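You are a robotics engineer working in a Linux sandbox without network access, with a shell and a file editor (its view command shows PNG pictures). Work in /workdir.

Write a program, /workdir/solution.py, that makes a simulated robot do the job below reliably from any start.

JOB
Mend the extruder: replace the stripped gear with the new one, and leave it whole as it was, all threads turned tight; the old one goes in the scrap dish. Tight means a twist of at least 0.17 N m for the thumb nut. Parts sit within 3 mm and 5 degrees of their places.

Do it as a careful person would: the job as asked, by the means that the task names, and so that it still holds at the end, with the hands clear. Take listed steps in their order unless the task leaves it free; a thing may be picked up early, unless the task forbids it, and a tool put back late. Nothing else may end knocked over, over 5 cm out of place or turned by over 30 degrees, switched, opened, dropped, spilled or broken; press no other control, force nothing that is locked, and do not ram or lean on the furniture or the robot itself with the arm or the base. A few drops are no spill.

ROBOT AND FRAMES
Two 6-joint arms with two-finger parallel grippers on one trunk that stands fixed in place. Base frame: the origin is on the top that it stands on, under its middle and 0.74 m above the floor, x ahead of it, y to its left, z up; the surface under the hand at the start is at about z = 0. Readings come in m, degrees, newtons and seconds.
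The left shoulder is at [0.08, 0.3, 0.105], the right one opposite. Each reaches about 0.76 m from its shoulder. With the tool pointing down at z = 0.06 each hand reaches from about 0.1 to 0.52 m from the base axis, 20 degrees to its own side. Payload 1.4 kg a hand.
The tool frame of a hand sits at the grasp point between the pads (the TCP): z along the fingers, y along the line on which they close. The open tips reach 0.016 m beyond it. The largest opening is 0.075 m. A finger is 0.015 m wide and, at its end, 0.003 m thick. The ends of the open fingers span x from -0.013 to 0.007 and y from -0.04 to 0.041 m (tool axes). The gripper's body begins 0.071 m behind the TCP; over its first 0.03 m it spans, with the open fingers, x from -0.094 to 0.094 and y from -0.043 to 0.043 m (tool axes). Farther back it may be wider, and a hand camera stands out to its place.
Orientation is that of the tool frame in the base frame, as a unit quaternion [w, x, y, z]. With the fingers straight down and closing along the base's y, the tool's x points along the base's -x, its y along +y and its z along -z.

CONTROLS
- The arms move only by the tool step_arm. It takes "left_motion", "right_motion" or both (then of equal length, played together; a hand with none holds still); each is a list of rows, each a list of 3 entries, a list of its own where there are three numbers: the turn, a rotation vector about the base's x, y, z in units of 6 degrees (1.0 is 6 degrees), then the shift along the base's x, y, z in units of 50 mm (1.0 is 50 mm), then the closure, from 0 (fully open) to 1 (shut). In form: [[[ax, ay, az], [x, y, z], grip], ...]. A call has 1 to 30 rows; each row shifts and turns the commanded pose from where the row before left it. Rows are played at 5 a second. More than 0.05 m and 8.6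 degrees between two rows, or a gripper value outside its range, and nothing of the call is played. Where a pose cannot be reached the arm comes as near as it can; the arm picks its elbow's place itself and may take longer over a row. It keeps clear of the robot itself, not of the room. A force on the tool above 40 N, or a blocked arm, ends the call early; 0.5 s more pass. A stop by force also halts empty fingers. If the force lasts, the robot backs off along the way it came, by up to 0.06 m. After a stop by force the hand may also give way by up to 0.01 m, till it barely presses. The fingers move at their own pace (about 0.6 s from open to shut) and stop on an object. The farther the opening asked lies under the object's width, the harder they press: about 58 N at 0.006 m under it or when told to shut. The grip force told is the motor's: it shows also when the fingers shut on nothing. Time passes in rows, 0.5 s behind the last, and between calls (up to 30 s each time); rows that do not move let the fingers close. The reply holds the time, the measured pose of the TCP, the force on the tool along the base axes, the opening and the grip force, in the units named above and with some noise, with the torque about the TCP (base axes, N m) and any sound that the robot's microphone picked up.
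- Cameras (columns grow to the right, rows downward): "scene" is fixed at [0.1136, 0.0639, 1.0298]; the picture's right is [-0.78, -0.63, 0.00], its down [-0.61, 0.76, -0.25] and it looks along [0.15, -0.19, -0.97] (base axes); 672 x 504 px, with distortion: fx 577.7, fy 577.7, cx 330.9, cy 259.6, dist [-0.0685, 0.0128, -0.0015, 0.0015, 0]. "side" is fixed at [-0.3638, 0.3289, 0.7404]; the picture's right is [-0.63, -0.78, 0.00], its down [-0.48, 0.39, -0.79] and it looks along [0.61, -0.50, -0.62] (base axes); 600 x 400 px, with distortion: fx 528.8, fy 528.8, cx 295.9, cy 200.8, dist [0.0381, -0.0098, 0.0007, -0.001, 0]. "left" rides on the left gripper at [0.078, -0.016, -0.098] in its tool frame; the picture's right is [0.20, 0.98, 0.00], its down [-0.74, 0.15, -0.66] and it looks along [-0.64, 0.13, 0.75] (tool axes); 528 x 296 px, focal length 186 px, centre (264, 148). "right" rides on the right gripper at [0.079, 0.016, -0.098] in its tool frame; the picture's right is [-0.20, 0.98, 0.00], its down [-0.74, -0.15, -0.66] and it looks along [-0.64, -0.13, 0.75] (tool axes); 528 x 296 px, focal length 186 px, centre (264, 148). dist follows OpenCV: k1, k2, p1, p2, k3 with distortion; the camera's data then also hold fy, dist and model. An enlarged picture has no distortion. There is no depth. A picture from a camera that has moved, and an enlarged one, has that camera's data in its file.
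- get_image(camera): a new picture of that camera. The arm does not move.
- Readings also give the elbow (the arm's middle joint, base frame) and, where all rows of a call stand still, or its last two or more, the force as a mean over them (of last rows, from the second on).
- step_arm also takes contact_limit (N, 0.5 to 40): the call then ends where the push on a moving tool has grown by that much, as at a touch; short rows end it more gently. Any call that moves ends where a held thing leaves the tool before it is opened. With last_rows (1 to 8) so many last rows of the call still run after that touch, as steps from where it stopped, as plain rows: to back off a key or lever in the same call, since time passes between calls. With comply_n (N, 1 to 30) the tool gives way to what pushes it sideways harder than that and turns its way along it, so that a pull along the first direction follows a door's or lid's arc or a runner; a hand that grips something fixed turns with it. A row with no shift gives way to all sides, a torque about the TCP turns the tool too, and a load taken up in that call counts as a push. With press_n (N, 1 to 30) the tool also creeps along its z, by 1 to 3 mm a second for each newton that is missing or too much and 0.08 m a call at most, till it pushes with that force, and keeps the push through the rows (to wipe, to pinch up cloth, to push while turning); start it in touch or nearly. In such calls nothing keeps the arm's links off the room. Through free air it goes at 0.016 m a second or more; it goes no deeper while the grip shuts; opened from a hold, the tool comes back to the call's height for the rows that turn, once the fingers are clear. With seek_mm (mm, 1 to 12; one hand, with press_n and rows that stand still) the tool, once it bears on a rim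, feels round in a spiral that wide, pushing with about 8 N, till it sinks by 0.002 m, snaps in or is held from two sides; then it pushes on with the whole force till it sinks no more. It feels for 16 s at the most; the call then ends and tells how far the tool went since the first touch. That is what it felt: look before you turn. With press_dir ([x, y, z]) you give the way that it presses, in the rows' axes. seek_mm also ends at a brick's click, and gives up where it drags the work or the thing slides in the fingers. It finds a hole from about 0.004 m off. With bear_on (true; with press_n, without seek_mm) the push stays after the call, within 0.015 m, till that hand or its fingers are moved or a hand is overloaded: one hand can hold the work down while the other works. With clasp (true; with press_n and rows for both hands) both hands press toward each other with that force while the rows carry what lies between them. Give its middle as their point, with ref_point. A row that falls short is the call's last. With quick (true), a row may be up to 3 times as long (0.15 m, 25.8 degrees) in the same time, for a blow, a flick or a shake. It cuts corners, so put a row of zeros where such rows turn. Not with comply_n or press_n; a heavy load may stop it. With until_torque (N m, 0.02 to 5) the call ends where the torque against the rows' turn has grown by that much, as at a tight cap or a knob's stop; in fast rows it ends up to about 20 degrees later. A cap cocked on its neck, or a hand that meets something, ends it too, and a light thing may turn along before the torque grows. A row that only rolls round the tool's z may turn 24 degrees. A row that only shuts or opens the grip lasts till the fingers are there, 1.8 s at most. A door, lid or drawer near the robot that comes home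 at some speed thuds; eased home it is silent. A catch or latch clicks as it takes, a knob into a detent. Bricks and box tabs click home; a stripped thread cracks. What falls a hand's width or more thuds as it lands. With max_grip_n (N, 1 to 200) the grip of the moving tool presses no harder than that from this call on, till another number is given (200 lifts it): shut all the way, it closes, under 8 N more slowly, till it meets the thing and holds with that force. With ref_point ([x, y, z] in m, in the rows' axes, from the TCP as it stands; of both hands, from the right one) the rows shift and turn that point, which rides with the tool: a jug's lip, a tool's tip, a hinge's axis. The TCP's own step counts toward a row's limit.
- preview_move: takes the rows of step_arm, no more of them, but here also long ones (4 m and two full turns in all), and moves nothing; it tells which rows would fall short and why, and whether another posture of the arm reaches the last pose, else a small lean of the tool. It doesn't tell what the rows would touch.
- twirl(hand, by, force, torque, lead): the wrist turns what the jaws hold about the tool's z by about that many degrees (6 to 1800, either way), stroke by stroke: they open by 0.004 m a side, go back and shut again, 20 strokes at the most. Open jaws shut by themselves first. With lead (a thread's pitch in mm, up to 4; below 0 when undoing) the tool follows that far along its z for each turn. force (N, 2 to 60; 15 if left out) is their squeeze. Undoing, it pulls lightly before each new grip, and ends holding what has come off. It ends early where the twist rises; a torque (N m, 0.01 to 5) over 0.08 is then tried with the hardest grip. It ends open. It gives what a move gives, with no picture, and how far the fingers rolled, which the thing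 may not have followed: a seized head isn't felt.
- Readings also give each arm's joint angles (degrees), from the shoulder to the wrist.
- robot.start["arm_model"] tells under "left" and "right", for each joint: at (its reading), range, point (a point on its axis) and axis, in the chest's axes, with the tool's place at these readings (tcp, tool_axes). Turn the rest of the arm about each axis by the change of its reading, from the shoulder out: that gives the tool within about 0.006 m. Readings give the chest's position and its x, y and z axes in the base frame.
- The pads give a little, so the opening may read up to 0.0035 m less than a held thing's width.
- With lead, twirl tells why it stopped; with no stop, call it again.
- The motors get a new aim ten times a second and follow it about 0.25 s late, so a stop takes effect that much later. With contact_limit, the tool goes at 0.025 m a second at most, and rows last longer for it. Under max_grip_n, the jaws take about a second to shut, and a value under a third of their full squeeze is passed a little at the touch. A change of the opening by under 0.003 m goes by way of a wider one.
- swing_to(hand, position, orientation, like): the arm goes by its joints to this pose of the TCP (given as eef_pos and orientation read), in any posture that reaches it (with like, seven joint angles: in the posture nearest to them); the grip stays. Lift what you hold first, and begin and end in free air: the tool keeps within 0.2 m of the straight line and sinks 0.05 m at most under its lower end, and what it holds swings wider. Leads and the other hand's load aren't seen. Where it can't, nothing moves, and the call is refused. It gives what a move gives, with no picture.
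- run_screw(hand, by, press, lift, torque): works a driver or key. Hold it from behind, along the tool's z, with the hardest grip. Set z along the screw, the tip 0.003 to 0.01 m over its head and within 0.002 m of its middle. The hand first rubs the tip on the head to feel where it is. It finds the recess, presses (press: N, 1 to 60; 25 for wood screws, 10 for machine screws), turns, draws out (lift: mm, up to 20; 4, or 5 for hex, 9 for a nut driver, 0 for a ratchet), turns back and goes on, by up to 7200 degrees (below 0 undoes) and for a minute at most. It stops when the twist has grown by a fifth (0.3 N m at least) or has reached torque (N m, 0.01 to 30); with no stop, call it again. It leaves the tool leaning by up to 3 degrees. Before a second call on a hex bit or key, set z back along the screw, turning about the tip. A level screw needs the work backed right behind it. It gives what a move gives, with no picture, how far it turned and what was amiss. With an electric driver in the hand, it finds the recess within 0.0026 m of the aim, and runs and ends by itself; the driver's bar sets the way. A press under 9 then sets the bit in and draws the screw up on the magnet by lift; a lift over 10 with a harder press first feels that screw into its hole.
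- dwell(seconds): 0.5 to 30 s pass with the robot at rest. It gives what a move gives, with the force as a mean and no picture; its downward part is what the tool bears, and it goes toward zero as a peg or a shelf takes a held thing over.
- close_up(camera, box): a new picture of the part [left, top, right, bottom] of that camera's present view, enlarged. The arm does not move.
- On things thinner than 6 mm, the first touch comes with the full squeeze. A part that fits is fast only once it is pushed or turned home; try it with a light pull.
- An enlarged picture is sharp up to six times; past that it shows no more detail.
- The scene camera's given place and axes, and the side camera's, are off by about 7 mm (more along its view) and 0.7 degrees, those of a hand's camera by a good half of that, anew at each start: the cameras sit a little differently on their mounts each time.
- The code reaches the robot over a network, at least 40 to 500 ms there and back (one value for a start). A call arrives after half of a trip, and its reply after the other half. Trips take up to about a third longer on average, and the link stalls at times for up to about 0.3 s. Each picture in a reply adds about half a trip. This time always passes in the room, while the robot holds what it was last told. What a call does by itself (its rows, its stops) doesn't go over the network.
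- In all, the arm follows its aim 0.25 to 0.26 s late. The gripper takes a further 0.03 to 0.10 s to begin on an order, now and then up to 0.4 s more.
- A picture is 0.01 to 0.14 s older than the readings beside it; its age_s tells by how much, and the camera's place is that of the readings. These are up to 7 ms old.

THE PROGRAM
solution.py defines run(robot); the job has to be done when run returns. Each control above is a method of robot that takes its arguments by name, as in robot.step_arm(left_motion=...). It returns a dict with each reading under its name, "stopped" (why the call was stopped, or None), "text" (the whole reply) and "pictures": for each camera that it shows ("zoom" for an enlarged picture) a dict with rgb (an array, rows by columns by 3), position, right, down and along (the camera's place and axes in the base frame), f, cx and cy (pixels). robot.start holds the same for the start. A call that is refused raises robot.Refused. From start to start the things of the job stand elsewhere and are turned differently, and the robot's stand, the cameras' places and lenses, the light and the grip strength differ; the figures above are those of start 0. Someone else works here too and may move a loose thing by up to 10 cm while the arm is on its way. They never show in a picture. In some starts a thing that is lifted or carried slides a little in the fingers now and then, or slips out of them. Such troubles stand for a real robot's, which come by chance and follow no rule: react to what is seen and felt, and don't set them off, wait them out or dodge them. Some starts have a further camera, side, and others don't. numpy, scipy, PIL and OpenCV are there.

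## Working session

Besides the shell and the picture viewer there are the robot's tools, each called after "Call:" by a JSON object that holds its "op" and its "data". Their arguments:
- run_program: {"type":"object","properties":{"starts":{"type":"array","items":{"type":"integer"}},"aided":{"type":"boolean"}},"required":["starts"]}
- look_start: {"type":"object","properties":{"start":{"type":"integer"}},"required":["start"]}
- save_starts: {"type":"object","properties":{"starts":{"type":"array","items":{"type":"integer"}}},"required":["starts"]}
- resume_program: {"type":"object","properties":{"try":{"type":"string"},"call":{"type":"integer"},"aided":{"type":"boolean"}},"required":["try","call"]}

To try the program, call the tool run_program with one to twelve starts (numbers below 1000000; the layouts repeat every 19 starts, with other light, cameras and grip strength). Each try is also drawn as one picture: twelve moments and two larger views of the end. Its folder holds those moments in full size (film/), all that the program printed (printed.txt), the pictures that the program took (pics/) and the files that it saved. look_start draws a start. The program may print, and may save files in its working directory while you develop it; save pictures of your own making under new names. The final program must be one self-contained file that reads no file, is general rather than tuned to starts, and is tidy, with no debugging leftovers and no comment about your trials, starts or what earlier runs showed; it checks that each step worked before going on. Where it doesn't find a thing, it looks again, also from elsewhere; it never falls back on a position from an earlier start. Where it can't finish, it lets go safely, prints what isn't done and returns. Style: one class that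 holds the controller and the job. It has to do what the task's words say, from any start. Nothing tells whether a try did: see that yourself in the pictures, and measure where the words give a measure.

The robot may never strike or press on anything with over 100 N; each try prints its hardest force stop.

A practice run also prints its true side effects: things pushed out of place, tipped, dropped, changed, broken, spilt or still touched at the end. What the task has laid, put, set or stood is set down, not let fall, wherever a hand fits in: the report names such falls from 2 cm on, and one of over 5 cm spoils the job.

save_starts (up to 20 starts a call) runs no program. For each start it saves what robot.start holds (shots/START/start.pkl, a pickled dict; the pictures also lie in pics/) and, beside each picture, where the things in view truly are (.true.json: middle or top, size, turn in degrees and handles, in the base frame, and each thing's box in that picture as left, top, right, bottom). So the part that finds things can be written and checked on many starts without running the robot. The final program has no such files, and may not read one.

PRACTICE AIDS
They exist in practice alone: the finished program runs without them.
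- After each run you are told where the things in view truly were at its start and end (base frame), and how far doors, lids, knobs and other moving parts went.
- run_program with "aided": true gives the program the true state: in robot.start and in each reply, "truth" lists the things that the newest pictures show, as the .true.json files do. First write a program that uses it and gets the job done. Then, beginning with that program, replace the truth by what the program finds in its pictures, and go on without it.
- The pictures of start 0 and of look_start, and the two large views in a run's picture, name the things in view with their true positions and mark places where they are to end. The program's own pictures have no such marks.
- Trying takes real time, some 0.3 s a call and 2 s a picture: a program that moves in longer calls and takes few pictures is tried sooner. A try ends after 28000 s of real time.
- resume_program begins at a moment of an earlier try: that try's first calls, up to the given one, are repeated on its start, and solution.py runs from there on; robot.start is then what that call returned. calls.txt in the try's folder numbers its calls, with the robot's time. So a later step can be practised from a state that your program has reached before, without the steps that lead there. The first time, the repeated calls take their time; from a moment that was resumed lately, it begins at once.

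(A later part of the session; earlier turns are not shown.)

```bash
cd /workdir/dev && cat src/20_arm.py src/40_see.py
```

```text
class ExtruderRepair:
    """The controller for both arms and the job itself."""

    def __init__(self, robot):
        self.robot = robot
        self.state = robot.start
        self.gains = {name: colour_gains(picture) for name, picture in robot.start["pictures"].items()}
        self.random = np.random.default_rng(0)
        self.arms = [self.make_arm(name) for name in ("left", "right")]
        self.finger_skin = np.vstack([skin((*a[:3], 0, a[3]), (*b[:3], 0, b[3])) for a, b in zip(FINGER, FINGER[1:])])
        self.hand_skin = np.vstack([skin((z0, x0, x1, -y, y), (z1, x0, x1, -y, y), 0.012)
                                    for x0, x1, y, z0, z1 in HAND])
        # A part is mounted (`raised` over its seat), held (`in_hand`), lying (`pose`) or else lost.
        # One that `fell` has not been seen upright since.
        self.parts = [SimpleNamespace(name=name, kind=kind, colour=colour, seat=shift(x, 0, z), raised=0.0,
                                      mounted=name != "new gear", in_hand=None, pose=None, heading=0.0,
                                      lean=0, fell=False, solids=kind.solids,
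                                      pattern=pattern(kind.solids[0], 0.008 if kind is GEAR else 0))
                      for name, (kind, colour, x, z) in PARTS.items()]
        self.knob, *self.nuts, self.cover, self.old_gear, self.new_gear = self.parts
        self.dish = SimpleNamespace(name="scrap dish", kind=None, colour="red", pose=None, heading=0.0,
                                    solids=DISH_WALLS, pattern=pattern(DISH))
        self.extruder = self.easel = self.overview = self.bare = self.kept_free = self.worker = None

    # The arms' models

    def make_arm(self, name):
        """An arm's chain of joints and what is known of its errors: joint offsets (6),
        place of its foot (2), seat of its hand (6) and play in the joints (6)."""
        model = self.state["arm_model"][name]
        chest = np.array(self.state["chest position"])
        axes = np.array(model["axis"])[JOINTS]
        arm = SimpleNamespace(
            name=name,
            zero=np.radians(model["at"])[JOINTS],
            limits=np.radians(model["range"])[JOINTS],
            points=np.array(model["point"])[JOINTS] + chest,
            axes=axes / np.linalg.norm(axes, axis=1, keepdims=True),
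            tool=pose(Rotation.from_matrix(np.transpose(model["tool_axes"])).as_matrix(), model["tcp"] + chest),
            errors=np.zeros(20), doubt=FIRST_DOUBT, lens=self.state["pictures"][name],
            opening=FULL_OPENING, free_push=0.0, calibrated=False, resting=False, holds=None)
        arm.angles = arm.aim = arm.zero
        arm.nominal_mount = inverse(self.reading(arm)) @ camera_pose(arm.lens)
        arm.mount = arm.nominal_mount
        outward = 15 * np.sign(arm.points[0, 1])
        arm.rest = pointing_down(np.r_[arm.points[0, :2], 0.16] + about_z(outward) @ [0.21, 0, 0], outward)
        return arm

    @staticmethod
    def chain(arm, angles):
        """The tool's pose at these joint angles, and its Jacobian."""
        link, axes, points = np.eye(4), [], []
        for axis, point, angle in zip(arm.axes, arm.points, angles - arm.zero):
            axes.append(link[:3, :3] @ axis)
            points.append(apply(link, point))
            rotation = cv2.Rodrigues(axis * angle)[0]
            link = link @ pose(rotation, point - rotation @ point)
        tool = link @ arm.tool
        return tool, np.vstack([np.cross(axes, tool[:3, 3] - points).T, np.transpose(axes)])

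    def reading(self, arm):
        w, x, y, z = self.state[arm.name + "_orientation"]
        return pose(Rotation.from_quat([x, y, z, w]).as_matrix(), self.state[arm.name + "_eef_pos"])

    def tool_at(self, arm, angles, errors=None):
        """Where the tool truly is when the joints read these angles."""
        e = arm.errors if errors is None else errors
        return shift(*e[6:8]) @ self.chain(arm, angles + e[:6] + e[14:])[0] @ small_pose(e[8:14])

    def tool(self, arm):
        return self.tool_at(arm, arm.angles)

    def joints_for(self, arm, goal, margin=1.5):
        """Joint readings that bring the tool truly to a pose, or None if it is out of reach."""
        e = arm.errors
        goal = shift(*-e[6:8]) @ goal @ inverse(small_pose(e[8:14]))
        forward = -goal[:3, 0]
        outward = goal[:3, 3] + 0.044 * forward - 0.17 * goal[:3, 2] - arm.points[0]
        bearing = np.arctan2(outward[1], outward[0])
        roll = (np.arctan2(forward[1], forward[0]) - bearing + np.pi) % (2 * np.pi) - np.pi
        angles = np.array([bearing * arm.axes[0, 2], 0.2, 1.6, 1.3, np.pi / 2, roll * np.sign(arm.axes[5, 2])])
        for _ in range(20):
            now, jacobian = self.chain(arm, angles)
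            miss = difference(goal, now)
            if np.abs(miss).max() < 1e-5:
                angles = angles - e[:6] - e[14:]
                room = np.minimum(angles - arm.limits[:, 0], arm.limits[:, 1] - angles)
                return angles if room.min() > np.radians(margin) and angles[2] > np.radians(20) else None
            step = np.linalg.solve(jacobian.T @ jacobian + 1e-6 * np.eye(6), jacobian.T @ miss)
            angles = angles + step * min(1.0, 0.5 / np.abs(step).max())
        return None

    def leaning(self, arm, goal, most=36):
        """A pose, leaned outward as little as it takes to reach it, or None."""
        outward = goal[:3, 3] - arm.points[0]
        axis = np.array([outward[1], -outward[0], 0]) / np.hypot(*outward[:2])
        for lean in range(0, most + 1, 4):
            leaned = pose(turn(axis * np.radians(lean)) @ goal[:3, :3], goal[:3, 3])
            if self.joints_for(arm, leaned, margin=3) is not None:
                return leaned
        return None

    @staticmethod
    def bearing(arm, position):
        """The direction in which a position lies from an arm's foot."""
        return np.degrees(np.arctan2(*(position[:2] - arm.points[0, :2])[::-1]))

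    def other(self, arm):
        return self.arms[arm is self.arms[0]]

    def width(self, arm):
        return self.state[arm.name + "_width"]

    def push(self, arm):
        """The upward force on the tool, beyond what it last read in free air."""
        return self.state.get(arm.name + "_mean force", self.state[arm.name + "_wrist_force"])[2] - arm.free_push

    def twist(self, arm):
        return self.state[arm.name + "_ft_torque"][2]

    def note(self, arm, angles, reading):
        """Take in an arm's joint readings, sharpened by the reading of its tool. What was
        known of the play in a joint fades as that joint moves."""
        now, jacobian = self.chain(arm, angles)
        weighted = jacobian.T * [100, 100, 100, 1, 1, 1]
        angles = angles + np.linalg.solve(weighted @ jacobian + np.eye(6), weighted @ difference(reading, now))
        travel = np.degrees(np.abs(angles - arm.angles))
        kept = np.r_[np.ones(14), np.exp(-np.maximum(travel - 0.05, 0))]
        arm.errors *= kept
        arm.doubt = arm.doubt * np.outer(kept, kept) + np.diag(
            np.r_[np.radians(0.015) ** 2 * travel, np.zeros(8), PLAY ** 2 * (1 - kept[14:] ** 2)])
        arm.angles = angles

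    # Moving

    def play(self, arm, steps, rest=0, **options):
        """Play rows, each a shift and a turn in the base's axes, then some rows at rest.
        Returns whether a torque limit ended them; any other stop is a trouble."""
        grip = float(np.clip(1 - arm.opening / FULL_OPENING, 0, 1))
        rows = [[(np.degrees(step[3:]) / 6).tolist(), (step[:3] / 0.05).tolist(), grip]
                for step in [*steps, *np.zeros((rest, 6))]]
        arm.resting = False
        for first in range(0, len(rows), 30):
            self.state = self.robot.step_arm(**{arm.name + "_motion": rows[first:first + 30]}, **options)
            for each in self.arms:
                self.note(each, np.radians(self.state[each.name + "_joint angles"])[JOINTS], self.reading(each))
            stopped = self.state["stopped"]
            if stopped:
                arm.aim = arm.angles
            part = arm.holds
            if part:
                part.heading = heading(self.tool(arm) @ part.in_hand)
                if self.width(arm) < part.kind.width / 2:
                    arm.holds, part.fell = None, bool(part.kind.rests)
                    raise Trouble(f"the {part.name} slipped out of the fingers")
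            if stopped and "until_torque" in options and "torque" in stopped:
                return True
            if stopped:
                raise Trouble(f"the {arm.name} hand was {stopped}")
        return False

    def follow(self, arm, way, pace=0.025, roll=0.13, rest=2, touching=False, grip_first=False, **options):
        """Move smoothly through joint readings, by at most `pace` and `roll` a row.

        `arm.aim` is where the soft joints would rest if nothing held the tool: while it
        is `touching`, the tool presses the harder the farther it stays from there.
        """
        way = np.array([arm.aim, *way])
        poses = [self.chain(arm, angles)[0] for angles in way]
        legs = [difference(b, a) for a, b in zip(poses, poses[1:])]
        turns = [max(np.linalg.norm(leg[3:]), np.abs(change).max()) for leg, change in zip(legs, np.diff(way, axis=0))]
        rows = np.r_[0, np.cumsum([max(np.linalg.norm(leg[:3]) / pace, angle / roll, 1e-6)
                                   for leg, angle in zip(legs, turns)])]
        share = np.linspace(0, 1, int(np.ceil(rows[-1] * 1.2)) + 1)
        share = np.r_[[0] * grip_first, 0.6 * share + 0.4 * share ** 2 * (3 - 2 * share)]
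        poses = [self.chain(arm, np.array([np.interp(at, rows, joint) for joint in way.T]))[0]
                 for at in share * rows[-1]]
        steps = [difference(b, a).round(7) for a, b in zip(poses, poses[1:])]
        if max(np.linalg.norm(step[3:]) for step in steps) > 0.148:
            options["quick"] = True
        stopped = self.play(arm, steps, rest, **options)
        arm.aim = way[-1] if touching and not stopped else arm.angles
        return stopped

    def aim(self, arm):
        return self.tool_at(arm, arm.aim)

    def move(self, arm, goal, **options):
        """Move the tool in a straight line to a pose."""
        now = self.aim(arm)
        step = difference(goal, now)
        count = int(max(np.linalg.norm(step[:3]) / 0.015, np.linalg.norm(step[3:]) / 0.15)) + 1
        way = [self.joints_for(arm, pose(turn(step[3:] * k) @ now[:3, :3], now[:3, 3] + step[:3] * k), 0.5)
               for k in np.arange(1, count + 1) / count]
        if way[-1] is None:
            raise Trouble(f"the {arm.name} hand does not reach {goal[:3, 3].round(3)}")
        return self.follow(arm, [angles for angles in way if angles is not None], **options)

    def miss(self, arm, goal, within, square):
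        """What is left of the way to a pose, without the turns that are too slight to
        matter, or None if the tool is there."""
        miss = difference(goal, self.tool(arm))
        tilted, twisted = np.linalg.norm(miss[3:5]) > 0.02, abs(miss[5]) > square
        if tilted or twisted or np.linalg.norm(miss[:2]) > within or abs(miss[2]) > max(within, 0.0015):
            return miss * [1, 1, 1, tilted, tilted, twisted]
        return None

    def settle(self, arm, goal, within, square=0.03):
        """Move to a pose in free air, and correct what the joints' friction leaves over."""
        for _ in range(7):
            miss = self.miss(arm, goal, within, square)
            if miss is None:
                return
            if np.linalg.norm(miss[:3]) > 0.005 or np.linalg.norm(miss[3:]) > 0.05:
                self.move(arm, goal, pace=0.012)
            else:
                self.play(arm, [0.7 * miss], rest=2)
                arm.aim = arm.angles
            if self.push(arm) > 12:
                raise Trouble(f"the {arm.name} hand has met something")
        if np.linalg.norm(difference(goal, self.tool(arm))[:3]) > within + 0.003:
            raise Trouble(f"the {arm.name} hand does not get to {goal[:3, 3].round(3)}")

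    def set_opening(self, arm, opening, rest=1):
        arm.opening = opening
        self.play(arm, [], rest)

    def lower(self, arm, depth, force=5.0, step=0.002):
        """Go down in short steps until the tool bears on something. Returns whether it does."""
        for _ in range(int(np.ceil(depth / step))):
            if self.push(arm) > force:
                break
            self.move(arm, shift(z=-step) @ self.aim(arm), touching=True)
        return self.push(arm) > force

    def relax(self, arm):
        """Stop pressing, and stay in place."""
        self.follow(arm, [arm.angles], touching=True)

    def raised(self, arm, tool, height):
        """A pose straight over another, leaned if the reach ends there."""
        goal = shift(z=height) @ tool
        leaned = None if self.joints_for(arm, goal, 0.5) is not None else self.leaning(arm, goal)
        return goal if leaned is None else leaned

    def rise(self, arm, height):
        self.move(arm, self.raised(arm, self.tool(arm), height), pace=0.01)
    # Seeing with a hand camera

    def camera(self, arm, errors=None):
        return self.tool_at(arm, arm.angles, errors) @ arm.mount

    def hand_picture(self, arm, points=None, margin=0.01):
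        """A picture from a hand, enlarged around some points if they are given."""
        whole = arm.lens
        size = np.array(whole["rgb"].shape[1::-1])
        middle, zoom = size / 2, 1.0
        if points is not None:
            seen = apply(inverse(self.camera(arm)), points)
            places = pixels(whole, seen)
            pad = margin * whole["f"] / max(np.median(seen[:, 2]), 0.05)
            low, high = np.clip(places.min(0) - pad, 0, size), np.clip(places.max(0) + pad, 0, size)
            zoom = float(np.clip((size / np.maximum(high - low, 1)).min(), 1, 6))
            middle = np.clip((low + high) / 2, size / zoom / 2, size - size / zoom / 2)
        box = np.r_[middle - size / zoom / 2, middle + size / zoom / 2].round().astype(int).tolist()
        picture = self.robot.close_up(camera=arm.name, box=box)["pictures"]["zoom"]
        self.note(arm, arm.angles, camera_pose(picture) @ inverse(arm.nominal_mount))
        return dict(picture, pose=self.camera(arm), gains=self.gains[arm.name])

    def screens(self, arm, held=True):
        """The fingers, and what they hold, as bodies in the camera's frame."""
        half = self.width(arm) / 2
        bodies = [[(x, side * (half + out), z) for z, low, high, thick in FINGER[k:k + 2]
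                   for x in (low, high) for out in (0, thick)] for side in (1, -1) for k in range(len(FINGER) - 1)]
        if held and arm.holds:
            bodies += [apply(arm.holds.in_hand, corners(solid)) for solid in arm.holds.solids]
        return [faces(apply(inverse(arm.mount), body)) for body in bodies]

    def find_fingertips(self, arm):
        """Correct the camera's place on the hand by where the open fingertips show."""
        picture = self.hand_picture(arm, apply(self.tool(arm), FINGERTIP + [[0, -0.04, 0], [0, 0.04, 0]]), 0.015)
        ys, zs = np.arange(-0.058, 0.058, 1e-4), np.arange(0.038, -0.012, -1e-4)
        plane = np.stack(np.broadcast_arrays(FINGERTIP[0], ys[None], zs[:, None]), -1)
        image = sample(cv2.GaussianBlur(picture["rgb"].astype(np.float32), (0, 0), 0.8),
                       pixels(picture, apply(inverse(arm.nominal_mount), plane)))
        colour = 2 * image[..., 1] - (image[..., 0] + image[..., 2]) / 2
        tips = []
        for side in (ys < 0, ys > 0):
            half = colour[:, side]
            finger, table = np.percentile(half[-60:], 12), np.median(half[:250])
            count, labels, stats, _ = cv2.connectedComponentsWithStats((half < (finger + table) / 2).astype(np.uint8))
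            if table - finger < 20 or count < 2:
                return False
            blob = labels == 1 + stats[1:, cv2.CC_STAT_AREA].argmax()
            top = np.argmax(blob.sum(1) >= 12)
            end = blob[top + 10:top + 20]
            if not (0 < top < len(zs) - 40 and 20 < end.sum(1).mean() < 50):
                return False
            tips.append((FINGERTIP[0], ys[side][end.any(0)].mean(), zs[top]))
        tips, eye = np.array(tips), arm.nominal_mount[:3, 3]
        offset = FINGERTIP - eye - (tips.mean(0) - eye) * (FULL_OPENING + 0.0033) / (tips[1, 1] - tips[0, 1])
        if abs(tips[1, 2] - tips[0, 2]) > 0.003 or np.linalg.norm(offset) > 0.025:
            return False
        arm.mount = shift(*offset) @ arm.nominal_mount
        return True

    def extruder_shape(self, without=None):
        """The extruder's solids as it stands now; `without` a part, that one shows no edges."""
        solids = FRAME + placed(INSIDE, 0, 0, not self.cover.mounted)
        for part in self.parts:
            if part.mounted:
                shows = part is not without and part.kind is not GEAR
                solids += placed(part.solids, part.seat[0, 3], part.seat[2, 3] + part.raised, shows)
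        return solids

    def where(self, part):
        return self.extruder @ shift(z=part.raised) @ part.seat if part.mounted else part.pose

    def sight(self, arm, picture, solids, where, loose, convinces):
        """Fit a shape whose pose is known to within `loose`, and correct the arm's model by it.
        Returns the shape's pose, or None unless the fit convinces."""
        def seen_with(errors):
            return inverse(self.camera(arm, errors)) @ where

        errors, before = arm.errors, seen_with(arm.errors)
        slope = rates_of(lambda change: seen_with(errors + change), 20)
        doubt = slope @ arm.doubt @ slope.T + loose
        found = self.fit(picture, solids, before, doubt, self.screens(arm))
        if not convinces(found):
            return None
        gain = arm.doubt @ slope.T @ np.linalg.inv(doubt)
        for _ in range(2):
            step = pose_step(inverse(seen_with(arm.errors)) @ found.pose)
            arm.errors = errors + gain @ (step + slope @ (arm.errors - errors))
        left = np.linalg.inv(np.linalg.inv(doubt) + found.information / 4)
        arm.doubt = arm.doubt - gain @ (doubt - left) @ gain.T
        return self.camera(arm) @ found.pose

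    @staticmethod
    def shows(picture, part, found):
        """Whether a fit is that of a part: by its outline alone, or else with the help of its colour."""
        if not 0.5 < found.share < 0.8:
            return found.share > 0.5
        places = pixels(picture, apply(found.pose, part.pattern[0]))
        return sample(colours(picture)[part.colour], places[None]).mean() > 0.3

    def sight_extruder(self, arm, without=None):
        """Correct an arm's model by a picture of the extruder."""
        solids = self.extruder_shape(without)
        for more_doubt in (0, 0.02, 0.2):
            arm.doubt = arm.doubt + more_doubt * FIRST_DOUBT
            picture = self.hand_picture(arm, apply(self.extruder, points_of(solids)), 0.004 if arm.calibrated else 0.02)
            if self.sight(arm, picture, solids, self.extruder, spread(0.0001, 0.05),
                          lambda found: found.share > 0.62) is not None:
                return
        raise Trouble(f"the {arm.name} camera does not make out the extruder")

    def sight_lying(self, arm, part):
        """Measure where a part lies. If it is not about there, it counts as lost."""
        before = part.pose
        picture = self.hand_picture(arm, apply(before, points_of(part.solids)), 0.012)
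        loose = doubt_about(before[:3, 3], spread([0.004, 0.004, 0.0005], [0.3, 0.3, 3]), before, part.kind)
        seen = self.sight(arm, picture, part.solids, before, loose, lambda found: self.shows(picture, part, found))
        if seen is None:
            part.pose = None
            raise Trouble(f"the {part.name} is not where it was")
        part.heading = heading(seen)
        part.pose = pose(about_z(part.heading - heading(before)) @ before[:3, :3], seen[:3, 3])
        if part.kind is COVER:
            # The hole for the shaft tells the cover's ends apart.
            spots = [[(x + dx, dy, 0.010) for dx in (-0.001, 0.001) for dy in (-0.001, 0.001)]
                     for x in (SHAFT_X, -SHAFT_X, 0)]
            places = pixels(picture, apply(inverse(self.camera(arm)) @ seen, spots))
            hole, mirrored, plain = sample(picture["rgb"].astype(np.float32), places).mean(1)
            if np.linalg.norm(mirrored - plain) > 2 * np.linalg.norm(hole - plain) + 10:
                self.note_lying(part, part.heading + 180, seen[:3, 3])
                raise Trouble("the cover lies the other way round")

    def sight_fallen(self, arm, part):
        """See which way up a part lies that has fallen."""
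        shape = points_of(part.solids)
        middle = apply(part.pose, shape).mean(0)
        picture = self.hand_picture(arm, middle[None], 0.036)
        best, lean, where = -np.inf, None, None
        for rest in (0, *part.kind.rests):
            for yaw in part.heading + np.arange(0, 360, 30 if rest % 180 else 360):
                guess = pose(about_z(yaw) @ about_y(rest))
                points = apply(guess, shape)
                guess[:3, 3] = *(middle - points.mean(0))[:2], self.floor_at(middle) - points[:, 2].min()
                doubt = doubt_about(middle, spread([0.005, 0.005, 0.002], [1, 1, 12]), guess, part.kind)
                found = self.fit(picture, part.solids, inverse(picture["pose"]) @ guess, doubt, self.screens(arm))
                if self.shows(picture, part, found) and found.count * (found.merit - 0.4) > best:
                    best, lean, where = found.count * (found.merit - 0.4), rest, picture["pose"] @ found.pose
        if where is None:
            part.pose = None
            raise Trouble(f"the {part.name} is not made out where it fell")
        part.fell, part.heading = lean != 0, heading(where)
        part.pose = pose(about_z(part.heading) @ about_y(lean), where[:3, 3])

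    def sight_held(self, arm):
        """Measure how the hand holds its part, which may have slid and swung between the pads."""
        part, fits = arm.holds, []
        points = apply(self.tool(arm) @ part.in_hand, points_of(part.solids))
        for scale, swings in ((1, [0]), (3, [0, -20, 20, -40, 40])):
            picture = self.hand_picture(arm, points, 0.006 * scale)
            loose = spread([0.002 * scale, 0.0004, 0.002 * scale], [0.4, 2.5 * scale, 0.4])
            for guess in (swung(part.in_hand, swing) for swing in swings):
                fits.append(self.fit(picture, part.solids, inverse(arm.mount) @ guess,
                                     doubt_about(PAD, loose, guess, part.kind), self.screens(arm, held=False)))
            best = max(fits, key=lambda found: found.merit)
            if best.share > 0.75:
                break
        if best.share < 0.55:
            raise Unseen(f"the {part.name} is not made out in the hand")
        part.in_hand = arm.mount @ best.pose

    def sight_mounted(self, arm, part):
        """Measure how far over its seat a part sits. Returns whether it is upright on its pin."""
        self.sight_extruder(arm, without=part)
        where = self.where(part)
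        picture = self.hand_picture(arm, apply(where, points_of(part.solids)), 0.008)
        rest = [solid for solid in self.extruder_shape(part) if solid.edges]
        screens = self.screens(arm) + [faces(apply(inverse(picture["pose"]) @ self.extruder, corners(solid)))
                                       for solid in rest]
        doubt = doubt_about(where[:3, 3], spread([0.0005, 0.0005, 0.003], [1.5, 1.5, 0.3]), where, part.kind)
        found = self.fit(picture, part.solids, inverse(picture["pose"]) @ where, doubt, screens)
        if not self.shows(picture, part, found):
            return False
        off = inverse(self.extruder @ part.seat) @ picture["pose"] @ found.pose
        part.raised = off[2, 3]
        return np.hypot(*off[:2, 3]) < 0.0025 and tilt(off) < 4
```

```bash
cd /workdir/dev && cat src/50_plan.py
```

```text
    # Keeping clear

    def obstacles(self, arm, without=None):
        """The faces of all that a hand keeps clear of: the things, the trunk, the arms'
        feet with their plates, and the other hand at rest."""
        robot = [Solid(0, 0, 0.06, None, 0, 0.06), Solid(0, 0, 0.05, None, 0, 1)]
        for x, y, _ in (each.points[0] for each in self.arms):
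            robot += [Solid(x, y, 0.08, None, 0, 0.4), Solid(x, y, 0.04, 0.105, 0, 0.035)]
        other = apply(self.other(arm).rest, corners(Solid(0, 0, 0.105, 0.09, -0.3, 0.025)))
        return [faces(body) for body in (*self.bodies(without), *map(corners, robot), other)]

    def hand_points(self, opening):
        finger = self.finger_skin + (0, opening / 2, 0)
        return np.vstack([finger, finger * (1, -1, 1), self.hand_skin])

    def clearance(self, arm, tool, obstacles):
        """How far the hand, as it is now and with what it holds, would be from any obstacle."""
        points = self.hand_points(max(arm.opening, self.width(arm)))
        if arm.holds:
            points = np.vstack([points, *(apply(arm.holds.in_hand, solid_skin(solid)) for solid in arm.holds.solids)])
        return gaps(obstacles, apply(tool, points)).min()

    def working_room(self, tool, part, obstacles):
        """The clearance of a hand opened round a part. The fingertips, which the camera
        guides, need less of it than the rest."""
        points = self.hand_points(girth(part) + 0.016)
        return (gaps(obstacles, apply(tool, points)) * np.interp(points[:, 2], (-0.01, 0.016), (1, 4))).min()

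    def above(self, arm, tool, least=0.02):
        """The lowest pose over a given one from which the hand can move freely."""
        obstacles = self.obstacles(arm)
        raised = [shift(z=height) @ tool for height in np.arange(least, 0.2 - tool[2, 3], 0.005)] or [tool]
        rooms = np.minimum([self.clearance(arm, each, obstacles) for each in raised], 0.014)
        goal = self.leaning(arm, raised[np.argmax(rooms > rooms.max() - 0.001)])
        if goal is None:
            raise Trouble(f"the {arm.name} hand does not get over {tool[:3, 3].round(3)}")
        return goal

    def ways(self, arm, goal):
        """Ways to a pose as lists of joint readings: the low and direct ones first, then those
        by a place near the arm's foot, at which the hand may do all its rolling."""
        ends = self.aim(arm), goal
        last = self.joints_for(arm, goal, 0.5)
        if last is None:
            raise Trouble(f"the {arm.name} hand does not reach {goal[:3, 3].round(3)}")
        middle, aside = np.mean([self.bearing(arm, end[:3, 3]) for end in ends]), self.bearing(arm, arm.rest[:3, 3])
        for hub in (None, middle, (middle + aside) / 2, aside):
            for height in (0.06, 0.10, 0.135, 0.16, 0.19):
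                vias = [shift(z=max(height - end[2, 3], 0)) @ end for end in ends]
                if hub is not None:
                    vias.insert(1, pointing_down(np.r_[arm.points[0, :2], height] + about_z(hub) @ [0.22, 0, 0], hub))
                vias = [self.leaning(arm, via) for via in vias]
                if all(via is not None for via in vias):
                    first, *between, over = (self.joints_for(arm, via) for via in vias)
                    yield [first, *between, over, last]
                    for angles in between:
                        yield [first, np.r_[angles[:5], first[5]], np.r_[angles[:5], over[5]], over, last]
        yield [last]

    def travel(self, arm, goal):
        """Go to a pose through free air, with the other hand out of the way."""
        self.go_to_rest(self.other(arm))
        self.go_round(arm, goal)

    def clear_way(self, arm, goal):
        """The first way to a pose that keeps well clear of everything, else the best there is."""
        obstacles = self.obstacles(arm)
        wanted = 0.013 if arm.calibrated else 0.025
        ends = [self.clearance(arm, end, obstacles) for end in (self.aim(arm), goal)]
        best = np.inf, None, None
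        for way in self.ways(arm, goal):
            stations = [a + (b - a) * k for a, b in zip([arm.aim, *way], way)
                        for k in np.linspace(0, 1, int(np.abs(b - a).max() / 0.04) + 2)[1:]]
            rooms = np.array([self.clearance(arm, self.tool_at(arm, angles), obstacles) for angles in stations])
            lack = (np.maximum(wanted - rooms, 0) ** 2).sum()
            if lack < best[0]:
                best = lack, way, rooms.min()
            if rooms.min() > min(wanted, *ends) - 0.001 and np.sum(rooms < wanted) < 8:
                best = lack, way, rooms.min()
                break
        if best[2] < min(0.004, ends[0] - 0.002):
            raise Trouble(f"no clear way leads the {arm.name} hand to {goal[:3, 3].round(3)}")
        return best[1]

    def gets_over(self, arm, tool):
        try:
            self.clear_way(arm, self.above(arm, tool))
        except Trouble:
            return False
        return True

    def go_round(self, arm, goal):
        self.follow(arm, self.clear_way(arm, goal))
        arm.free_push += np.clip(self.push(arm), -3, 3)

    def go_to_rest(self, arm):
        if not arm.resting:
            self.go_round(arm, self.raised(arm, arm.rest, 0))
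            arm.resting = True

    # Choosing grips and places

    @staticmethod
    def grip_on(part, lean=0, roll=0):
        """A part's pose in a hand that grips it, with the fingers leaning forward by some degrees."""
        contact = 0, 0, part.kind.grip - PAD[2] + 0.005 * abs(np.sin(np.radians(lean)))
        return inverse(pointing_down(contact, roll, lean) @ shift(*-PAD))

    @staticmethod
    def trunk_gap(arm, spots):
        """How near to the trunk's axis an arm passes when it reaches for each of some spots."""
        foot = arm.points[0, :2]
        return np.linalg.norm(foot + (spots - foot) * np.linspace(0, 1, 20)[:, None, None], axis=2).min(0)

    def merit(self, arm, part, tool, obstacles, lift, least):
        """How good a pose is for a hand round a part: the more room and the less roll, the better.
        It is -inf unless the hand has the `least` room, and can lift the part from there."""
        roll = (heading(tool) - self.bearing(arm, tool[:3, 3]) + 180) % 360 - 180
        if abs(roll) > 135 or self.trunk_gap(arm, tool[:2, 3]) < 0.085:
            return -np.inf
        if any(self.joints_for(arm, shift(z=z) @ tool, 3) is None for z in (lift, 0)):
            return -np.inf
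        room = self.working_room(tool, part, obstacles)
        return min(room, 0.02) - 0.006 * (roll / 100) ** 2 if room > least else -np.inf

    def best_tool(self, arm, part, where, grips, lift=0.02, least=0.005):
        """The best pose for a hand that holds a part at a place with one of some grips, or None.
        A part whose heading does not matter may be turned there."""
        obstacles = self.obstacles(arm, part)
        tools = [where @ turned(yaw) @ inverse(grip) for grip in grips
                 for yaw in ((0,) if part.kind.rolls else range(0, 360, 10))]
        merits = [self.merit(arm, part, tool, obstacles, lift, least) for tool in tools]
        return tools[np.argmax(merits)] if max(merits) > -np.inf else None

    def grips_on(self, part, lean=0):
        return [self.grip_on(part, lean, roll) for roll in part.kind.rolls or (0,)]

    def choose_lean(self, part):
        """Note how far the fingers have to lean for the working hand to lift a part off its pin."""
        top = apply(self.extruder @ part.seat, (0, 0, part.kind.grip + part.kind.pin + 0.012))
        tools = {lean: pointing_down(top, self.bearing(self.worker, top), lean) for lean in (0, 4, 8, 12)}
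        part.lean = next((lean for lean in tools if self.joints_for(self.worker, tools[lean], 3) is not None), 16)

    def seat_pose(self, part, grips):
        """The working tool's pose when it holds a part on its seat, or None if it cannot."""
        return self.best_tool(self.worker, part, self.extruder @ part.seat, grips, lift=part.kind.pin + 0.005)

    def dish_pose(self, arm, part, in_hand):
        """The tool's pose when it holds a part on the floor of the dish, or None if it cannot."""
        if self.dish.pose is None:
            self.find(self.dish)
        for x, y in ((0, 0), (0.018, 0), (-0.018, 0), (0, 0.01), (0, -0.01)):
            tool = self.best_tool(arm, part, self.dish.pose @ shift(x, y, DISH_FLOOR), [in_hand], 0.035, 0.01)
            if tool is not None:
                return tool
        return None

    def useful_grips(self, arm, part):
        """The grips with which a hand can bring a part to where it has to go."""
        if part is self.old_gear:
            grips = (self.grip_on(part, lean) for lean in (0, 12, 24, -15))
            return [grip for grip in grips if self.dish_pose(arm, part, grip) is not None]
        self.choose_lean(part)
        tool = self.seat_pose(part, self.grips_on(part, part.lean)) if arm is self.worker else None
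        return [] if tool is None else [inverse(tool) @ self.extruder @ part.seat]

    def free_places(self, part, arms):
        """Poses for a part on bare table that some arms get to without passing close by the
        trunk: the roomy ones near the extruder and the arms first."""
        obstacles = self.obstacles(self.worker, part)
        if self.kept_free is not None and part is not self.cover:
            obstacles.append(faces(apply(self.kept_free, corners(Solid(0, 0, 0.07, 0.035, 0, 0.02)))))
        spots = np.stack(np.meshgrid(np.arange(0.06, 0.48, 0.02), np.arange(-0.48, 0.49, 0.02)), -1).reshape(-1, 2)
        for arm in arms:
            radius = np.linalg.norm(spots - arm.points[0, :2], axis=1)
            spots = spots[(radius > 0.18) & (radius < 0.44) & (self.trunk_gap(arm, spots) > 0.115)]
        places = [pose(about_z(yaw), (*spot, 0)) for spot in spots
                  for yaw in (range(0, 180, 30) if part.kind is COVER else (0,))]
        points = np.array([apply(place, np.vstack(part.pattern) * (1, 1, 0)) for place in places])
        bare = sample(self.bare, pixels(self.overview, apply(inverse(self.overview["pose"]), points))).mean(1) > 0.97
        merits = {}
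        for i in np.flatnonzero(bare):
            room, spot = gaps(obstacles, points[i] + (0, 0, 0.004)).min(), places[i][:2, 3]
            if room > 0.005:
                reach = max(0.3, *(np.linalg.norm(spot - arm.points[0, :2]) for arm in arms))
                merits[i] = min(room, 0.04) - 0.05 * np.linalg.norm(spot - self.extruder[:2, 3]) - 0.3 * reach
        return [places[i] for i in sorted(merits, key=merits.get, reverse=True)]

    def parking_pose(self, arm, part, in_hand, taker):
        """The tool's pose for setting a part down where a hand, `taker`, can take it up well."""
        obstacles, takers_obstacles = self.obstacles(arm, part), self.obstacles(taker, part)
        grips, places = self.useful_grips(taker, part), self.free_places(part, (arm, taker))
        for wanted in (0.017, 0.01, -np.inf):
            for place in places[:150]:
                turns = [place @ turned(yaw) for yaw in range(0, 360, 180 if part.kind is COVER else 20)]
                giving = [self.merit(arm, part, where @ inverse(in_hand), obstacles, 0.03, 0.008) for where in turns]
                for grip in grips if max(giving) > wanted else ():
                    taking = [self.merit(taker, part, where @ inverse(grip), takers_obstacles, 0.04, 0.008)
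                              for where in turns]
                    both = np.minimum(giving, taking if part.kind.rolls else max(taking))
                    if both.max() > wanted:
                        return turns[both.argmax()] @ inverse(in_hand)
        raise Trouble(f"there is no free place for the {part.name}")

    def righting_grip(self, part):
        """An arm, and its tool's pose, for taking a fallen part by its rim in such a way that
        it can then be set down as nearly upright as may be."""
        rim, options = part.solids[0], []
        middle = apply(part.pose, (0, 0, (rim.z0 + rim.z1) / 2))
        middle[2] = max(middle[2], self.floor_at(middle) + 0.0105)
        for arm in self.arms:
            obstacles = self.obstacles(arm, part)
            for yaw in part.heading + np.arange(0, 360, 20 if tilt(part.pose) < 5 else 180):
                for lean in np.linspace(*LEANS, 6):
                    tool = pointing_down(middle, yaw, lean) @ shift(*-PAD)
                    cost = abs(excess_lean(inverse(tool) @ part.pose)) + 10 * (not arm.calibrated)
                    options.append((cost - 500 * self.merit(arm, part, tool, obstacles, 0.03, 0.008), arm, tool))
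        for cost, arm, tool in sorted(options, key=lambda option: option[0]):
            if cost < np.inf and self.gets_over(arm, tool):
                return arm, tool
        raise Trouble(f"no hand gets at the fallen {part.name}")

    def round_nut(self, nut, yaw, height):
        """The tool's pose at a heading round a nut that is some height over its seat."""
        return pointing_down(apply(self.extruder @ nut.seat, (0, 0, NUT.grip + height)), yaw, nut.lean)

    def swing(self, arm, nut):
        """The least and the greatest heading between which a hand can turn a nut."""
        obstacles = self.obstacles(arm, nut)

        def reached(yaw, height):
            return self.joints_for(arm, self.round_nut(nut, yaw, height), 1.5 if height else 3.5) is not None

        runs = [[]]
        for yaw in self.bearing(arm, (self.extruder @ nut.seat)[:3, 3]) + np.arange(-120, 121, 10):
            if reached(yaw, 0) and reached(yaw, THREAD) and self.working_room(
                    self.round_nut(nut, yaw, 0), nut, obstacles) > 0.008:
                runs[-1].append(yaw)
            else:
                runs.append([])
        for run in runs:
            while run and not reached(run[-1], NUT.pin + 0.007):
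                run.pop()
        run = max(runs, key=len)
        if len(run) < 4:
            raise Trouble(f"there is no room to turn the {nut.name}")
        while len(run) > 19 and reached(run[-2], NUT.pin + 0.007):
            run = run[1:-1]
        return run[-18:][0], run[-1]
```

```bash
cd /workdir/dev && cat src/60_handle.py src/70_job.py src/90_run.py
```

```text
    # Taking hold and letting go

    def calibrate(self, arm):
        """Learn where a hand's camera sits, and the arm's errors from three views of the extruder."""
        self.go_to_rest(self.other(arm))
        obstacles = self.obstacles(arm)
        ahead = self.bearing(arm, self.extruder[:3, 3])
        views, tips_found = 0, False
        arm.opening = FULL_OPENING
        for attempt, roll in enumerate((0, 40, -40, 20, -20, 60, -60)):
            if not tips_found:
                self.go_round(arm, shift(z=-0.02 * (attempt % 4)) @ arm.rest @ turned(roll))
                tips_found = self.find_fingertips(arm)
        if not tips_found:
            raise Trouble(f"the {arm.name} camera does not make out its fingertips")
        for roll in (0, 45, -45, 20, -20, 70, -70):
            for back in np.arange(0, 0.2, 0.03):
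                position = apply(self.extruder, (0, 0, 0.165)) - about_z(ahead + roll) @ [back, 0, 0]
                view = self.leaning(arm, pointing_down(position, ahead + roll), 16)
                if view is not None and self.clearance(arm, view, obstacles) > 0.028:
                    self.go_round(arm, view)
                    self.sight_extruder(arm)
                    views, arm.calibrated = views + 1, True
                    break
            if views == 3:
                break
        arm.calibrated = True

    def reach_round(self, arm, part, tool):
        """Bring the open fingers round a part, guided by the camera."""
        def look():
            if not part.mounted:
                self.sight_lying(arm, part)
            else:
                self.sight_extruder(arm)
            return self.where(part) @ on_part

        on_part = inverse(self.where(part)) @ tool
        arm.opening = girth(part) + 0.016
        self.travel(arm, self.above(arm, tool))
        self.settle(arm, self.raised(arm, look(), 0.02), 0.0015)
        for _ in range(2):
            self.settle(arm, look(), 0.001, 0.015 if part.kind is COVER else 0.03)

    def take_hold(self, arm, part):
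        """Shut the fingers on a part that is between them."""
        in_hand = inverse(self.tool(arm)) @ self.where(part)
        in_hand[1, 3] = 0
        self.set_opening(arm, 0, rest=2)
        if not -0.004 < self.width(arm) - girth(part) < 0.002:
            self.set_opening(arm, girth(part) + 0.016)
            part.pose = None
            raise Trouble(f"the fingers did not shut on the {part.name}")
        arm.holds, part.in_hand, part.pose, part.mounted = part, in_hand, None, False

    def let_go(self, arm):
        """Open the fingers round the part that they hold, without pressing on it."""
        part = arm.holds
        self.relax(arm)
        arm.holds = None
        self.set_opening(arm, girth(part) + 0.014)

    def pick_up(self, arm, part, tool):
        if not arm.calibrated:
            self.calibrate(arm)
        self.reach_round(arm, part, tool)
        self.take_hold(arm, part)
        self.rise(arm, 0.02)
        self.sight_held(arm)

    def set_down(self, arm, tool):
        """Stand the held part on the table or in the dish, as upright as the hand can, and let go of it."""
        part = arm.holds
        where = tool @ righted(part.in_hand)
        self.travel(arm, self.above(arm, tool))
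        with suppress(Unseen):
            self.sight_held(arm)
            tool = where @ inverse(righted(part.in_hand))
            tool[2, 3] += max(where[2, 3] - apply(tool @ part.in_hand, points_of(part.solids))[:, 2].min(), 0)
            for height, within in ((0.02, 0.004), (0.006, 0.002)):
                self.settle(arm, shift(z=height) @ tool, within)
        if not self.lower(arm, self.tool(arm)[2, 3] - tool[2, 3] + 0.015):
            raise Trouble(f"the {part.name} meets nothing to stand on")
        stands = self.tool(arm) @ part.in_hand
        self.note_lying(part, heading(stands), (*stands[:2, 3], where[2, 3]))
        self.let_go(arm)
        part.fell |= bool(part.kind.rests) and abs(excess_lean(part.in_hand)) > 5
        self.rise(arm, 0.03)
        if part.fell:
            part.pose = None
            self.find(part)
        else:
            self.sight_lying(arm, part)

    def park(self, arm, taker):
        self.look_round()
        self.set_down(arm, self.parking_pose(arm, arm.holds, righted(arm.holds.in_hand), taker))

    def stand_up(self, arm, part, tool, taker):
        """Look at a fallen part from over a pose, and turn it toward upright as far as one regrip does."""
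        if not arm.calibrated:
            self.calibrate(arm)
        arm.opening = FULL_OPENING
        self.travel(arm, self.above(arm, tool, least=0.035))
        self.spot(self.hand_picture(arm), part)
        if part.pose is not None:
            self.sight_fallen(arm, part)
            if part.fell:
                arm, tool = self.righting_grip(part)
                self.pick_up(arm, part, tool)
                self.park(arm, taker)

    def fetch(self, part, takers):
        """Get a part into one of some hands, gripped so that this hand can bring it to where it
        has to go. A part that lies awkwardly is first moved to a better place. Returns that hand's arm."""
        for _ in range(8):
            if part.pose is None:
                self.find(part)
            else:
                self.look_round()
            useful = [(arm, [grip]) for arm in takers for grip in self.useful_grips(arm, part)]
            if not useful:
                raise Trouble(f"no hand gets to the place for the {part.name}")
            others = [(arm, self.grips_on(part, lean)) for lean in (0, 15, -15, 30, -30) for arm in self.arms]
            for number, (arm, grips) in enumerate(useful + others):
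                tool = self.best_tool(arm, part, part.pose, grips, least=0.008)
                if tool is not None and self.gets_over(arm, tool):
                    break
            else:
                raise Trouble(f"no hand gets at the {part.name}")
            if part.fell:
                self.stand_up(arm, part, tool, useful[0][0])
                continue
            self.pick_up(arm, part, tool)
            if number < len(useful):
                return arm
            self.park(arm, useful[0][0])
        raise Trouble(f"the {part.name} cannot be gripped well")

    # Pins and threads

    def draw_off(self, arm, part):
        """Draw the held part up off its pin. Returns False, and stays down, if it holds fast."""
        start = self.aim(arm)
        for height in np.arange(0.005, part.kind.pin - part.raised + 0.01, 0.005):
            self.move(arm, shift(z=height) @ start, touching=True)
            if -self.push(arm) > (12 if part.kind is NUT else 28):
                self.move(arm, start, touching=True)
                return False
        arm.aim, part.raised = arm.angles, 0.0
        return True

    def stroke(self, arm, nut, yaw, opening, height=0.0, **options):
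        """Set the fingers to an opening, and then turn the hand about a nut to a heading."""
        arm.opening = opening
        return self.move(arm, self.round_nut(nut, yaw, nut.raised + height), grip_first=True, **options)

    def turn_nut(self, arm, nut, start, end, **options):
        """Turn a nut by one stroke between two headings. Returns whether a torque limit ended it."""
        rise = PITCH * (end - start) / 360
        stopped = self.stroke(arm, nut, end, NUT.width - 0.005, rise - 0.001 * (end < start), roll=0.28, rest=0,
                              touching=True, **options)
        if abs(self.width(arm) - NUT.width) > 0.003:
            raise Trouble(f"the fingers do not hold the {nut.name}")
        nut.raised = np.clip(nut.raised + rise * (not stopped), 0, THREAD)
        return stopped

    def wind_back(self, arm, nut, yaw, look=False):
        """Open the fingers, and turn back round a nut for the next stroke."""
        self.stroke(arm, nut, yaw, NUT.width + 0.012, roll=0.3, rest=1)
        if look and not self.sight_mounted(arm, nut):
            raise Trouble(f"the {nut.name} does not sit straight on its stud")

    def unscrew(self, arm, nut):
        """Undo a nut, and draw it off its stud."""
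        low, high = self.swing(arm, nut)
        self.reach_round(arm, nut, self.round_nut(nut, high, nut.raised))
        for count in range(int(12 * 360 / (high - low))):
            self.wind_back(arm, nut, low, look=count % 4 == 0)
            free = nut.raised > THREAD - 0.0004 or count * (high - low) > 7 * 360
            self.turn_nut(arm, nut, low, high)
            if free:
                self.take_hold(arm, nut)
                if self.draw_off(arm, nut):
                    return
                arm.holds, nut.mounted = None, True
        raise Trouble(f"the {nut.name} does not come off")

    def screw_down(self, arm, nut):
        """Run a nut down its thread and turn it tight, beginning with the fingers round it."""
        low, high = self.swing(arm, nut)
        for count in range(int(12 * 360 / (high - low))):
            self.wind_back(arm, nut, high, look=count % 4 == 0)
            if self.turn_nut(arm, nut, high, low, until_torque=0.2) or self.twist(arm) > 0.2:
                self.wind_back(arm, nut, high, look=True)
                if self.tighten(arm, nut, high, low):
                    return
        raise Trouble(f"the {nut.name} does not get tight")

    def tighten(self, arm, nut, high, low):
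        """Turn a nut in small steps, reading the twist. Returns whether it has got tight."""
        self.settle(arm, self.round_nut(nut, high, nut.raised), 0.001)
        self.set_opening(arm, 0, rest=2)
        yaw, twists = high, [0.0]
        while yaw > max(low, high - (100 if max(twists) > 0.18 else 45)):
            yaw -= 10 if twists[-1] < 0.2 else 5
            self.move(arm, pointing_down(self.aim(arm)[:3, 3], yaw, nut.lean), touching=True)
            first = self.twist(arm)
            self.set_opening(arm, 0)
            twists.append((first + self.twist(arm)) / 2)
            if twists[-1] > 0.25 and nut.raised > 0.0012:
                self.relax(arm)
                raise Trouble(f"the {nut.name} jams before it is down")
            slipping = len(twists) > 5 and min(twists[-5:]) > TIGHT_ENOUGH
            if twists[-1] > TIGHT or slipping:
                print(f"The {nut.name} is tight, at {twists[-1]:.2f} N m on the wrist.")
                return True
        return False

    def line_up(self, arm, part, where):
        """Bring the held part to a pose over its pin, checking with the camera."""
        square = 0.007 if part.kind is COVER else 0.03
        for _ in range(3):
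            self.sight_held(arm)
            self.sight_extruder(arm)
            tool = where @ inverse(part.in_hand)
            if self.miss(arm, tool, 0.0006, 1.2 * square) is None:
                return
            self.settle(arm, tool, 0.0005, square)

    def sidestep(self, part):
        """The shift that keeps a part clear of the shaft."""
        return shift(*self.extruder[:3, 0] * SIDESTEP * (part.kind is GEAR))

    def held_height(self, arm, part):
        """How far over its seat the held part is."""
        self.relax(arm)
        self.sight_held(arm)
        self.sight_extruder(arm)
        return (inverse(self.extruder @ part.seat) @ self.tool(arm) @ part.in_hand)[2, 3]

    def lead_on(self, arm, part, tool):
        """Lead the held part onto its pin, and down as far as it slides."""
        kind = part.kind
        seated = self.extruder @ part.seat
        if not kind.rolls:
            seated = seated @ turned(heading(tool @ part.in_hand) - heading(seated))
        over = shift(z=kind.pin + 0.004) @ seated
        beside = self.sidestep(part) @ shift(z=0.003) @ over
        self.travel(arm, self.above(arm, beside @ inverse(part.in_hand), least=0.005))
        self.sight_held(arm)
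        self.sight_extruder(arm)
        self.settle(arm, beside @ inverse(part.in_hand), 0.001)
        for x, y in ((0, 0), (0, 0), (1, 0), (-1, 0), (0, 1), (0, -1), (1, 1), (-1, -1), (1, -1), (-1, 1)):
            self.line_up(arm, part, over @ shift(0.0011 * x, 0.0011 * y))
            self.lower(arm, kind.pin + 0.014, force=9 if kind is KNOB else 6)
            height = self.held_height(arm, part)
            for wiggle in (4, -8, 8, -4):
                if not kind.home < height < kind.pin - 0.002:
                    break
                self.lower(arm, height + 0.008, force=10)
                self.move(arm, self.aim(arm) @ turned(wiggle / (8 if kind is COVER else 1)), touching=True)
                self.lower(arm, height + 0.004, force=12)
                height = self.held_height(arm, part)
            if height < kind.home:
                part.raised = float(np.clip(height, 0, THREAD))
                return
            part.raised = min(height, kind.pin)
            if not self.draw_off(arm, part):
                break
        raise Trouble(f"the {part.name} does not go onto its pin")

    # The job

    def survey(self):
        """Draw the arms back, and find the extruder, the dish and the new gear."""
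        for arm in self.arms:
            self.go_to_rest(arm)
        for outward in (0, 15, 30):
            for arm in self.arms if outward else ():
                foot = shift(*arm.points[0])
                self.go_round(arm, foot @ turned(outward * np.sign(foot[1, 3])) @ inverse(foot) @ arm.rest)
            self.overview = self.scene_picture()
            self.find_extruder(self.overview)
            self.find_easel(self.overview)
            if self.extruder is not None and self.easel is not None:
                break
        if self.extruder is None:
            raise Trouble("the extruder is nowhere to be seen")
        self.worker = min(self.arms, key=lambda arm: np.linalg.norm(self.extruder[:2, 3] - arm.points[0, :2]))
        for thing in (self.dish, self.new_gear):
            if not self.spot(self.overview, thing):
                self.find(thing)
        self.calibrate(self.worker)
        self.bare = colours(self.overview)["table"]
        self.look_round()
        for grip in self.useful_grips(self.worker, self.cover):
            self.kept_free = self.parking_pose(self.worker, self.cover, grip, self.worker) @ grip

    def pull_off(self, part):
        """Get a mounted part off its pin and into the working hand."""
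        arm = self.worker
        self.choose_lean(part)
        if part.kind is NUT:
            self.unscrew(arm, part)
        else:
            tool = self.seat_pose(part, self.grips_on(part, part.lean))
            if tool is None:
                raise Trouble(f"the hand does not get at the {part.name}")
            self.reach_round(arm, part, shift(z=part.raised) @ tool)
            self.take_hold(arm, part)
            if not self.draw_off(arm, part):
                part.mounted = True
                self.let_go(arm)
                raise Trouble(f"the {part.name} holds fast")
            if part.kind is GEAR:
                self.move(arm, self.sidestep(part) @ self.tool(arm))
        self.sight_held(arm)

    def take_off(self, part):
        """Take a part off the extruder, and set it aside."""
        if part.mounted:
            self.pull_off(part)
        for arm in self.arms:
            if arm.holds:
                self.park(arm, self.worker)
        if part.pose is None:
            self.find(part)

    def scrap(self, part):
        """Take a part off the extruder, and stand it in the dish."""
        if part.mounted:
            self.pull_off(part)
        arm = next((arm for arm in self.arms if arm.holds), None)
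        self.look_round()
        if arm and self.dish_pose(arm, part, righted(part.in_hand)) is None:
            self.park(arm, self.other(arm) if self.useful_grips(self.other(arm), part) else arm)
            arm = None
        if arm is None and part.pose is None:
            self.find(part)
        if arm or not self.floor_at(part.pose[:3, 3]):
            arm = arm or self.fetch(part, self.arms)
            self.set_down(arm, self.approach_dish(arm, part))
        if not self.floor_at(part.pose[:3, 3]):
            raise Trouble(f"the {part.name} is not in the dish")

    def approach_dish(self, arm, part):
        """Carry a part over the dish, and see that it is there. Returns the tool's pose for setting the part in."""
        for _ in range(3):
            before, tool = self.dish.pose, self.dish_pose(arm, part, righted(part.in_hand))
            if tool is None:
                break
            self.travel(arm, self.above(arm, tool, least=0.04))
            if not self.spot(self.hand_picture(arm), self.dish):
                self.dish.pose = None
                break
            if np.linalg.norm(difference(self.dish.pose, before)[:2]) < 0.01:
                return tool
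        raise Trouble("the dish is not where it was")

    def put_on(self, part):
        """Put a part on its seat; a nut is turned tight."""
        arm = self.worker
        if part.mounted:
            self.pull_off(part)
        for each in self.arms:
            if each.holds and (each is not arm or part.fell or abs(tilt(part.in_hand) - part.lean) > 6
                               or self.seat_pose(part, [part.in_hand]) is None):
                self.park(each, arm)
        if not arm.holds:
            self.fetch(part, [arm])
        if part.kind is NUT:
            tool = self.round_nut(part, self.swing(arm, part)[1], 0)
        else:
            tool = self.seat_pose(part, [part.in_hand])
        if tool is None:
            raise Trouble(f"the {part.name} is not gripped well")
        self.lead_on(arm, part, tool)
        if part.kind is KNOB:
            self.lower(arm, 0.012, force=13)
        part.mounted = True
        self.let_go(arm)
        if part.kind is NUT:
            self.screw_down(arm, part)
            self.relax(arm)
            self.set_opening(arm, NUT.width + 0.014)
        self.rise(arm, 0.02)
        if not self.sight_mounted(arm, part) or part.raised > 0.0018:
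            raise Trouble(f"the {part.name} is not down on its seat")
        part.raised = 0.0

    def finish(self):
        """Draw the hands clear, and see that the old gear is still in the dish."""
        for arm in self.arms:
            self.go_to_rest(arm)
        self.look_round()
        if not self.floor_at(self.old_gear.pose[:3, 3]):
            self.scrap(self.old_gear)
            for arm in self.arms:
                self.go_to_rest(arm)

    def back_off(self, part):
        """After a trouble, get the hands clear, and see whether a lost part has stayed on its pin."""
        for arm in self.arms:
            if arm.resting or self.extruder is None:
                continue
            self.relax(arm)
            if not arm.holds:
                self.set_opening(arm, max(arm.opening, self.width(arm) + 0.012 * (arm.opening < self.width(arm))))
            self.move(arm, self.above(arm, self.tool(arm), least=0.01), pace=0.01)
            lost = part and not (part.mounted or arm.holds or part.pose is not None)
            if lost and arm is self.worker and np.linalg.norm(
                    (inverse(self.extruder @ part.seat) @ self.tool(arm))[:2, 3]) < 0.02:
                part.mounted, part.raised = True, part.kind.home / 2
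                part.mounted = self.sight_mounted(arm, part)
                part.fell &= not part.mounted

    def attempt(self, step, *parts):
        """Do a step of the job, and take it up again where it goes wrong."""
        failure = None
        for _ in range(8):
            try:
                if failure:
                    self.back_off(parts[0] if parts else None)
                return step(*parts)
            except (Trouble, self.robot.Refused) as trouble:
                print(f"Trouble: {trouble}.")
                failure = trouble
        raise Trouble(failure)

    def give_up(self):
        """Set down whatever is held, and draw the hands clear as far as that can be done."""
        for arm in self.arms:
            for step in (lambda: self.back_off(None), lambda: arm.holds and self.park(arm, self.worker),
                         lambda: self.go_to_rest(arm)):
                try:
                    step()
                except (Trouble, self.robot.Refused) as trouble:
                    print(f"Trouble: {trouble}.")

    def run(self):
        steps = [("find the things", self.survey)]
        steps += [(f"take off the {part.name}", self.take_off, part) for part in (self.knob, *self.nuts, self.cover)]
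        steps += [("put the stripped gear in the scrap dish", self.scrap, self.old_gear)]
        steps += [(f"put on the {part.name}", self.put_on, part)
                  for part in (self.new_gear, self.cover, *self.nuts, self.knob)]
        steps += [("draw the hands clear", self.finish)]
        for number, (name, *step) in enumerate(steps):
            try:
                self.attempt(*step)
            except Trouble:
                self.give_up()
                print("Not done: " + "; ".join(step[0] for step in steps[number:]) + ".")
                return
            print(f"Done: {name}.")


def run(robot):
    ExtruderRepair(robot).run()
```

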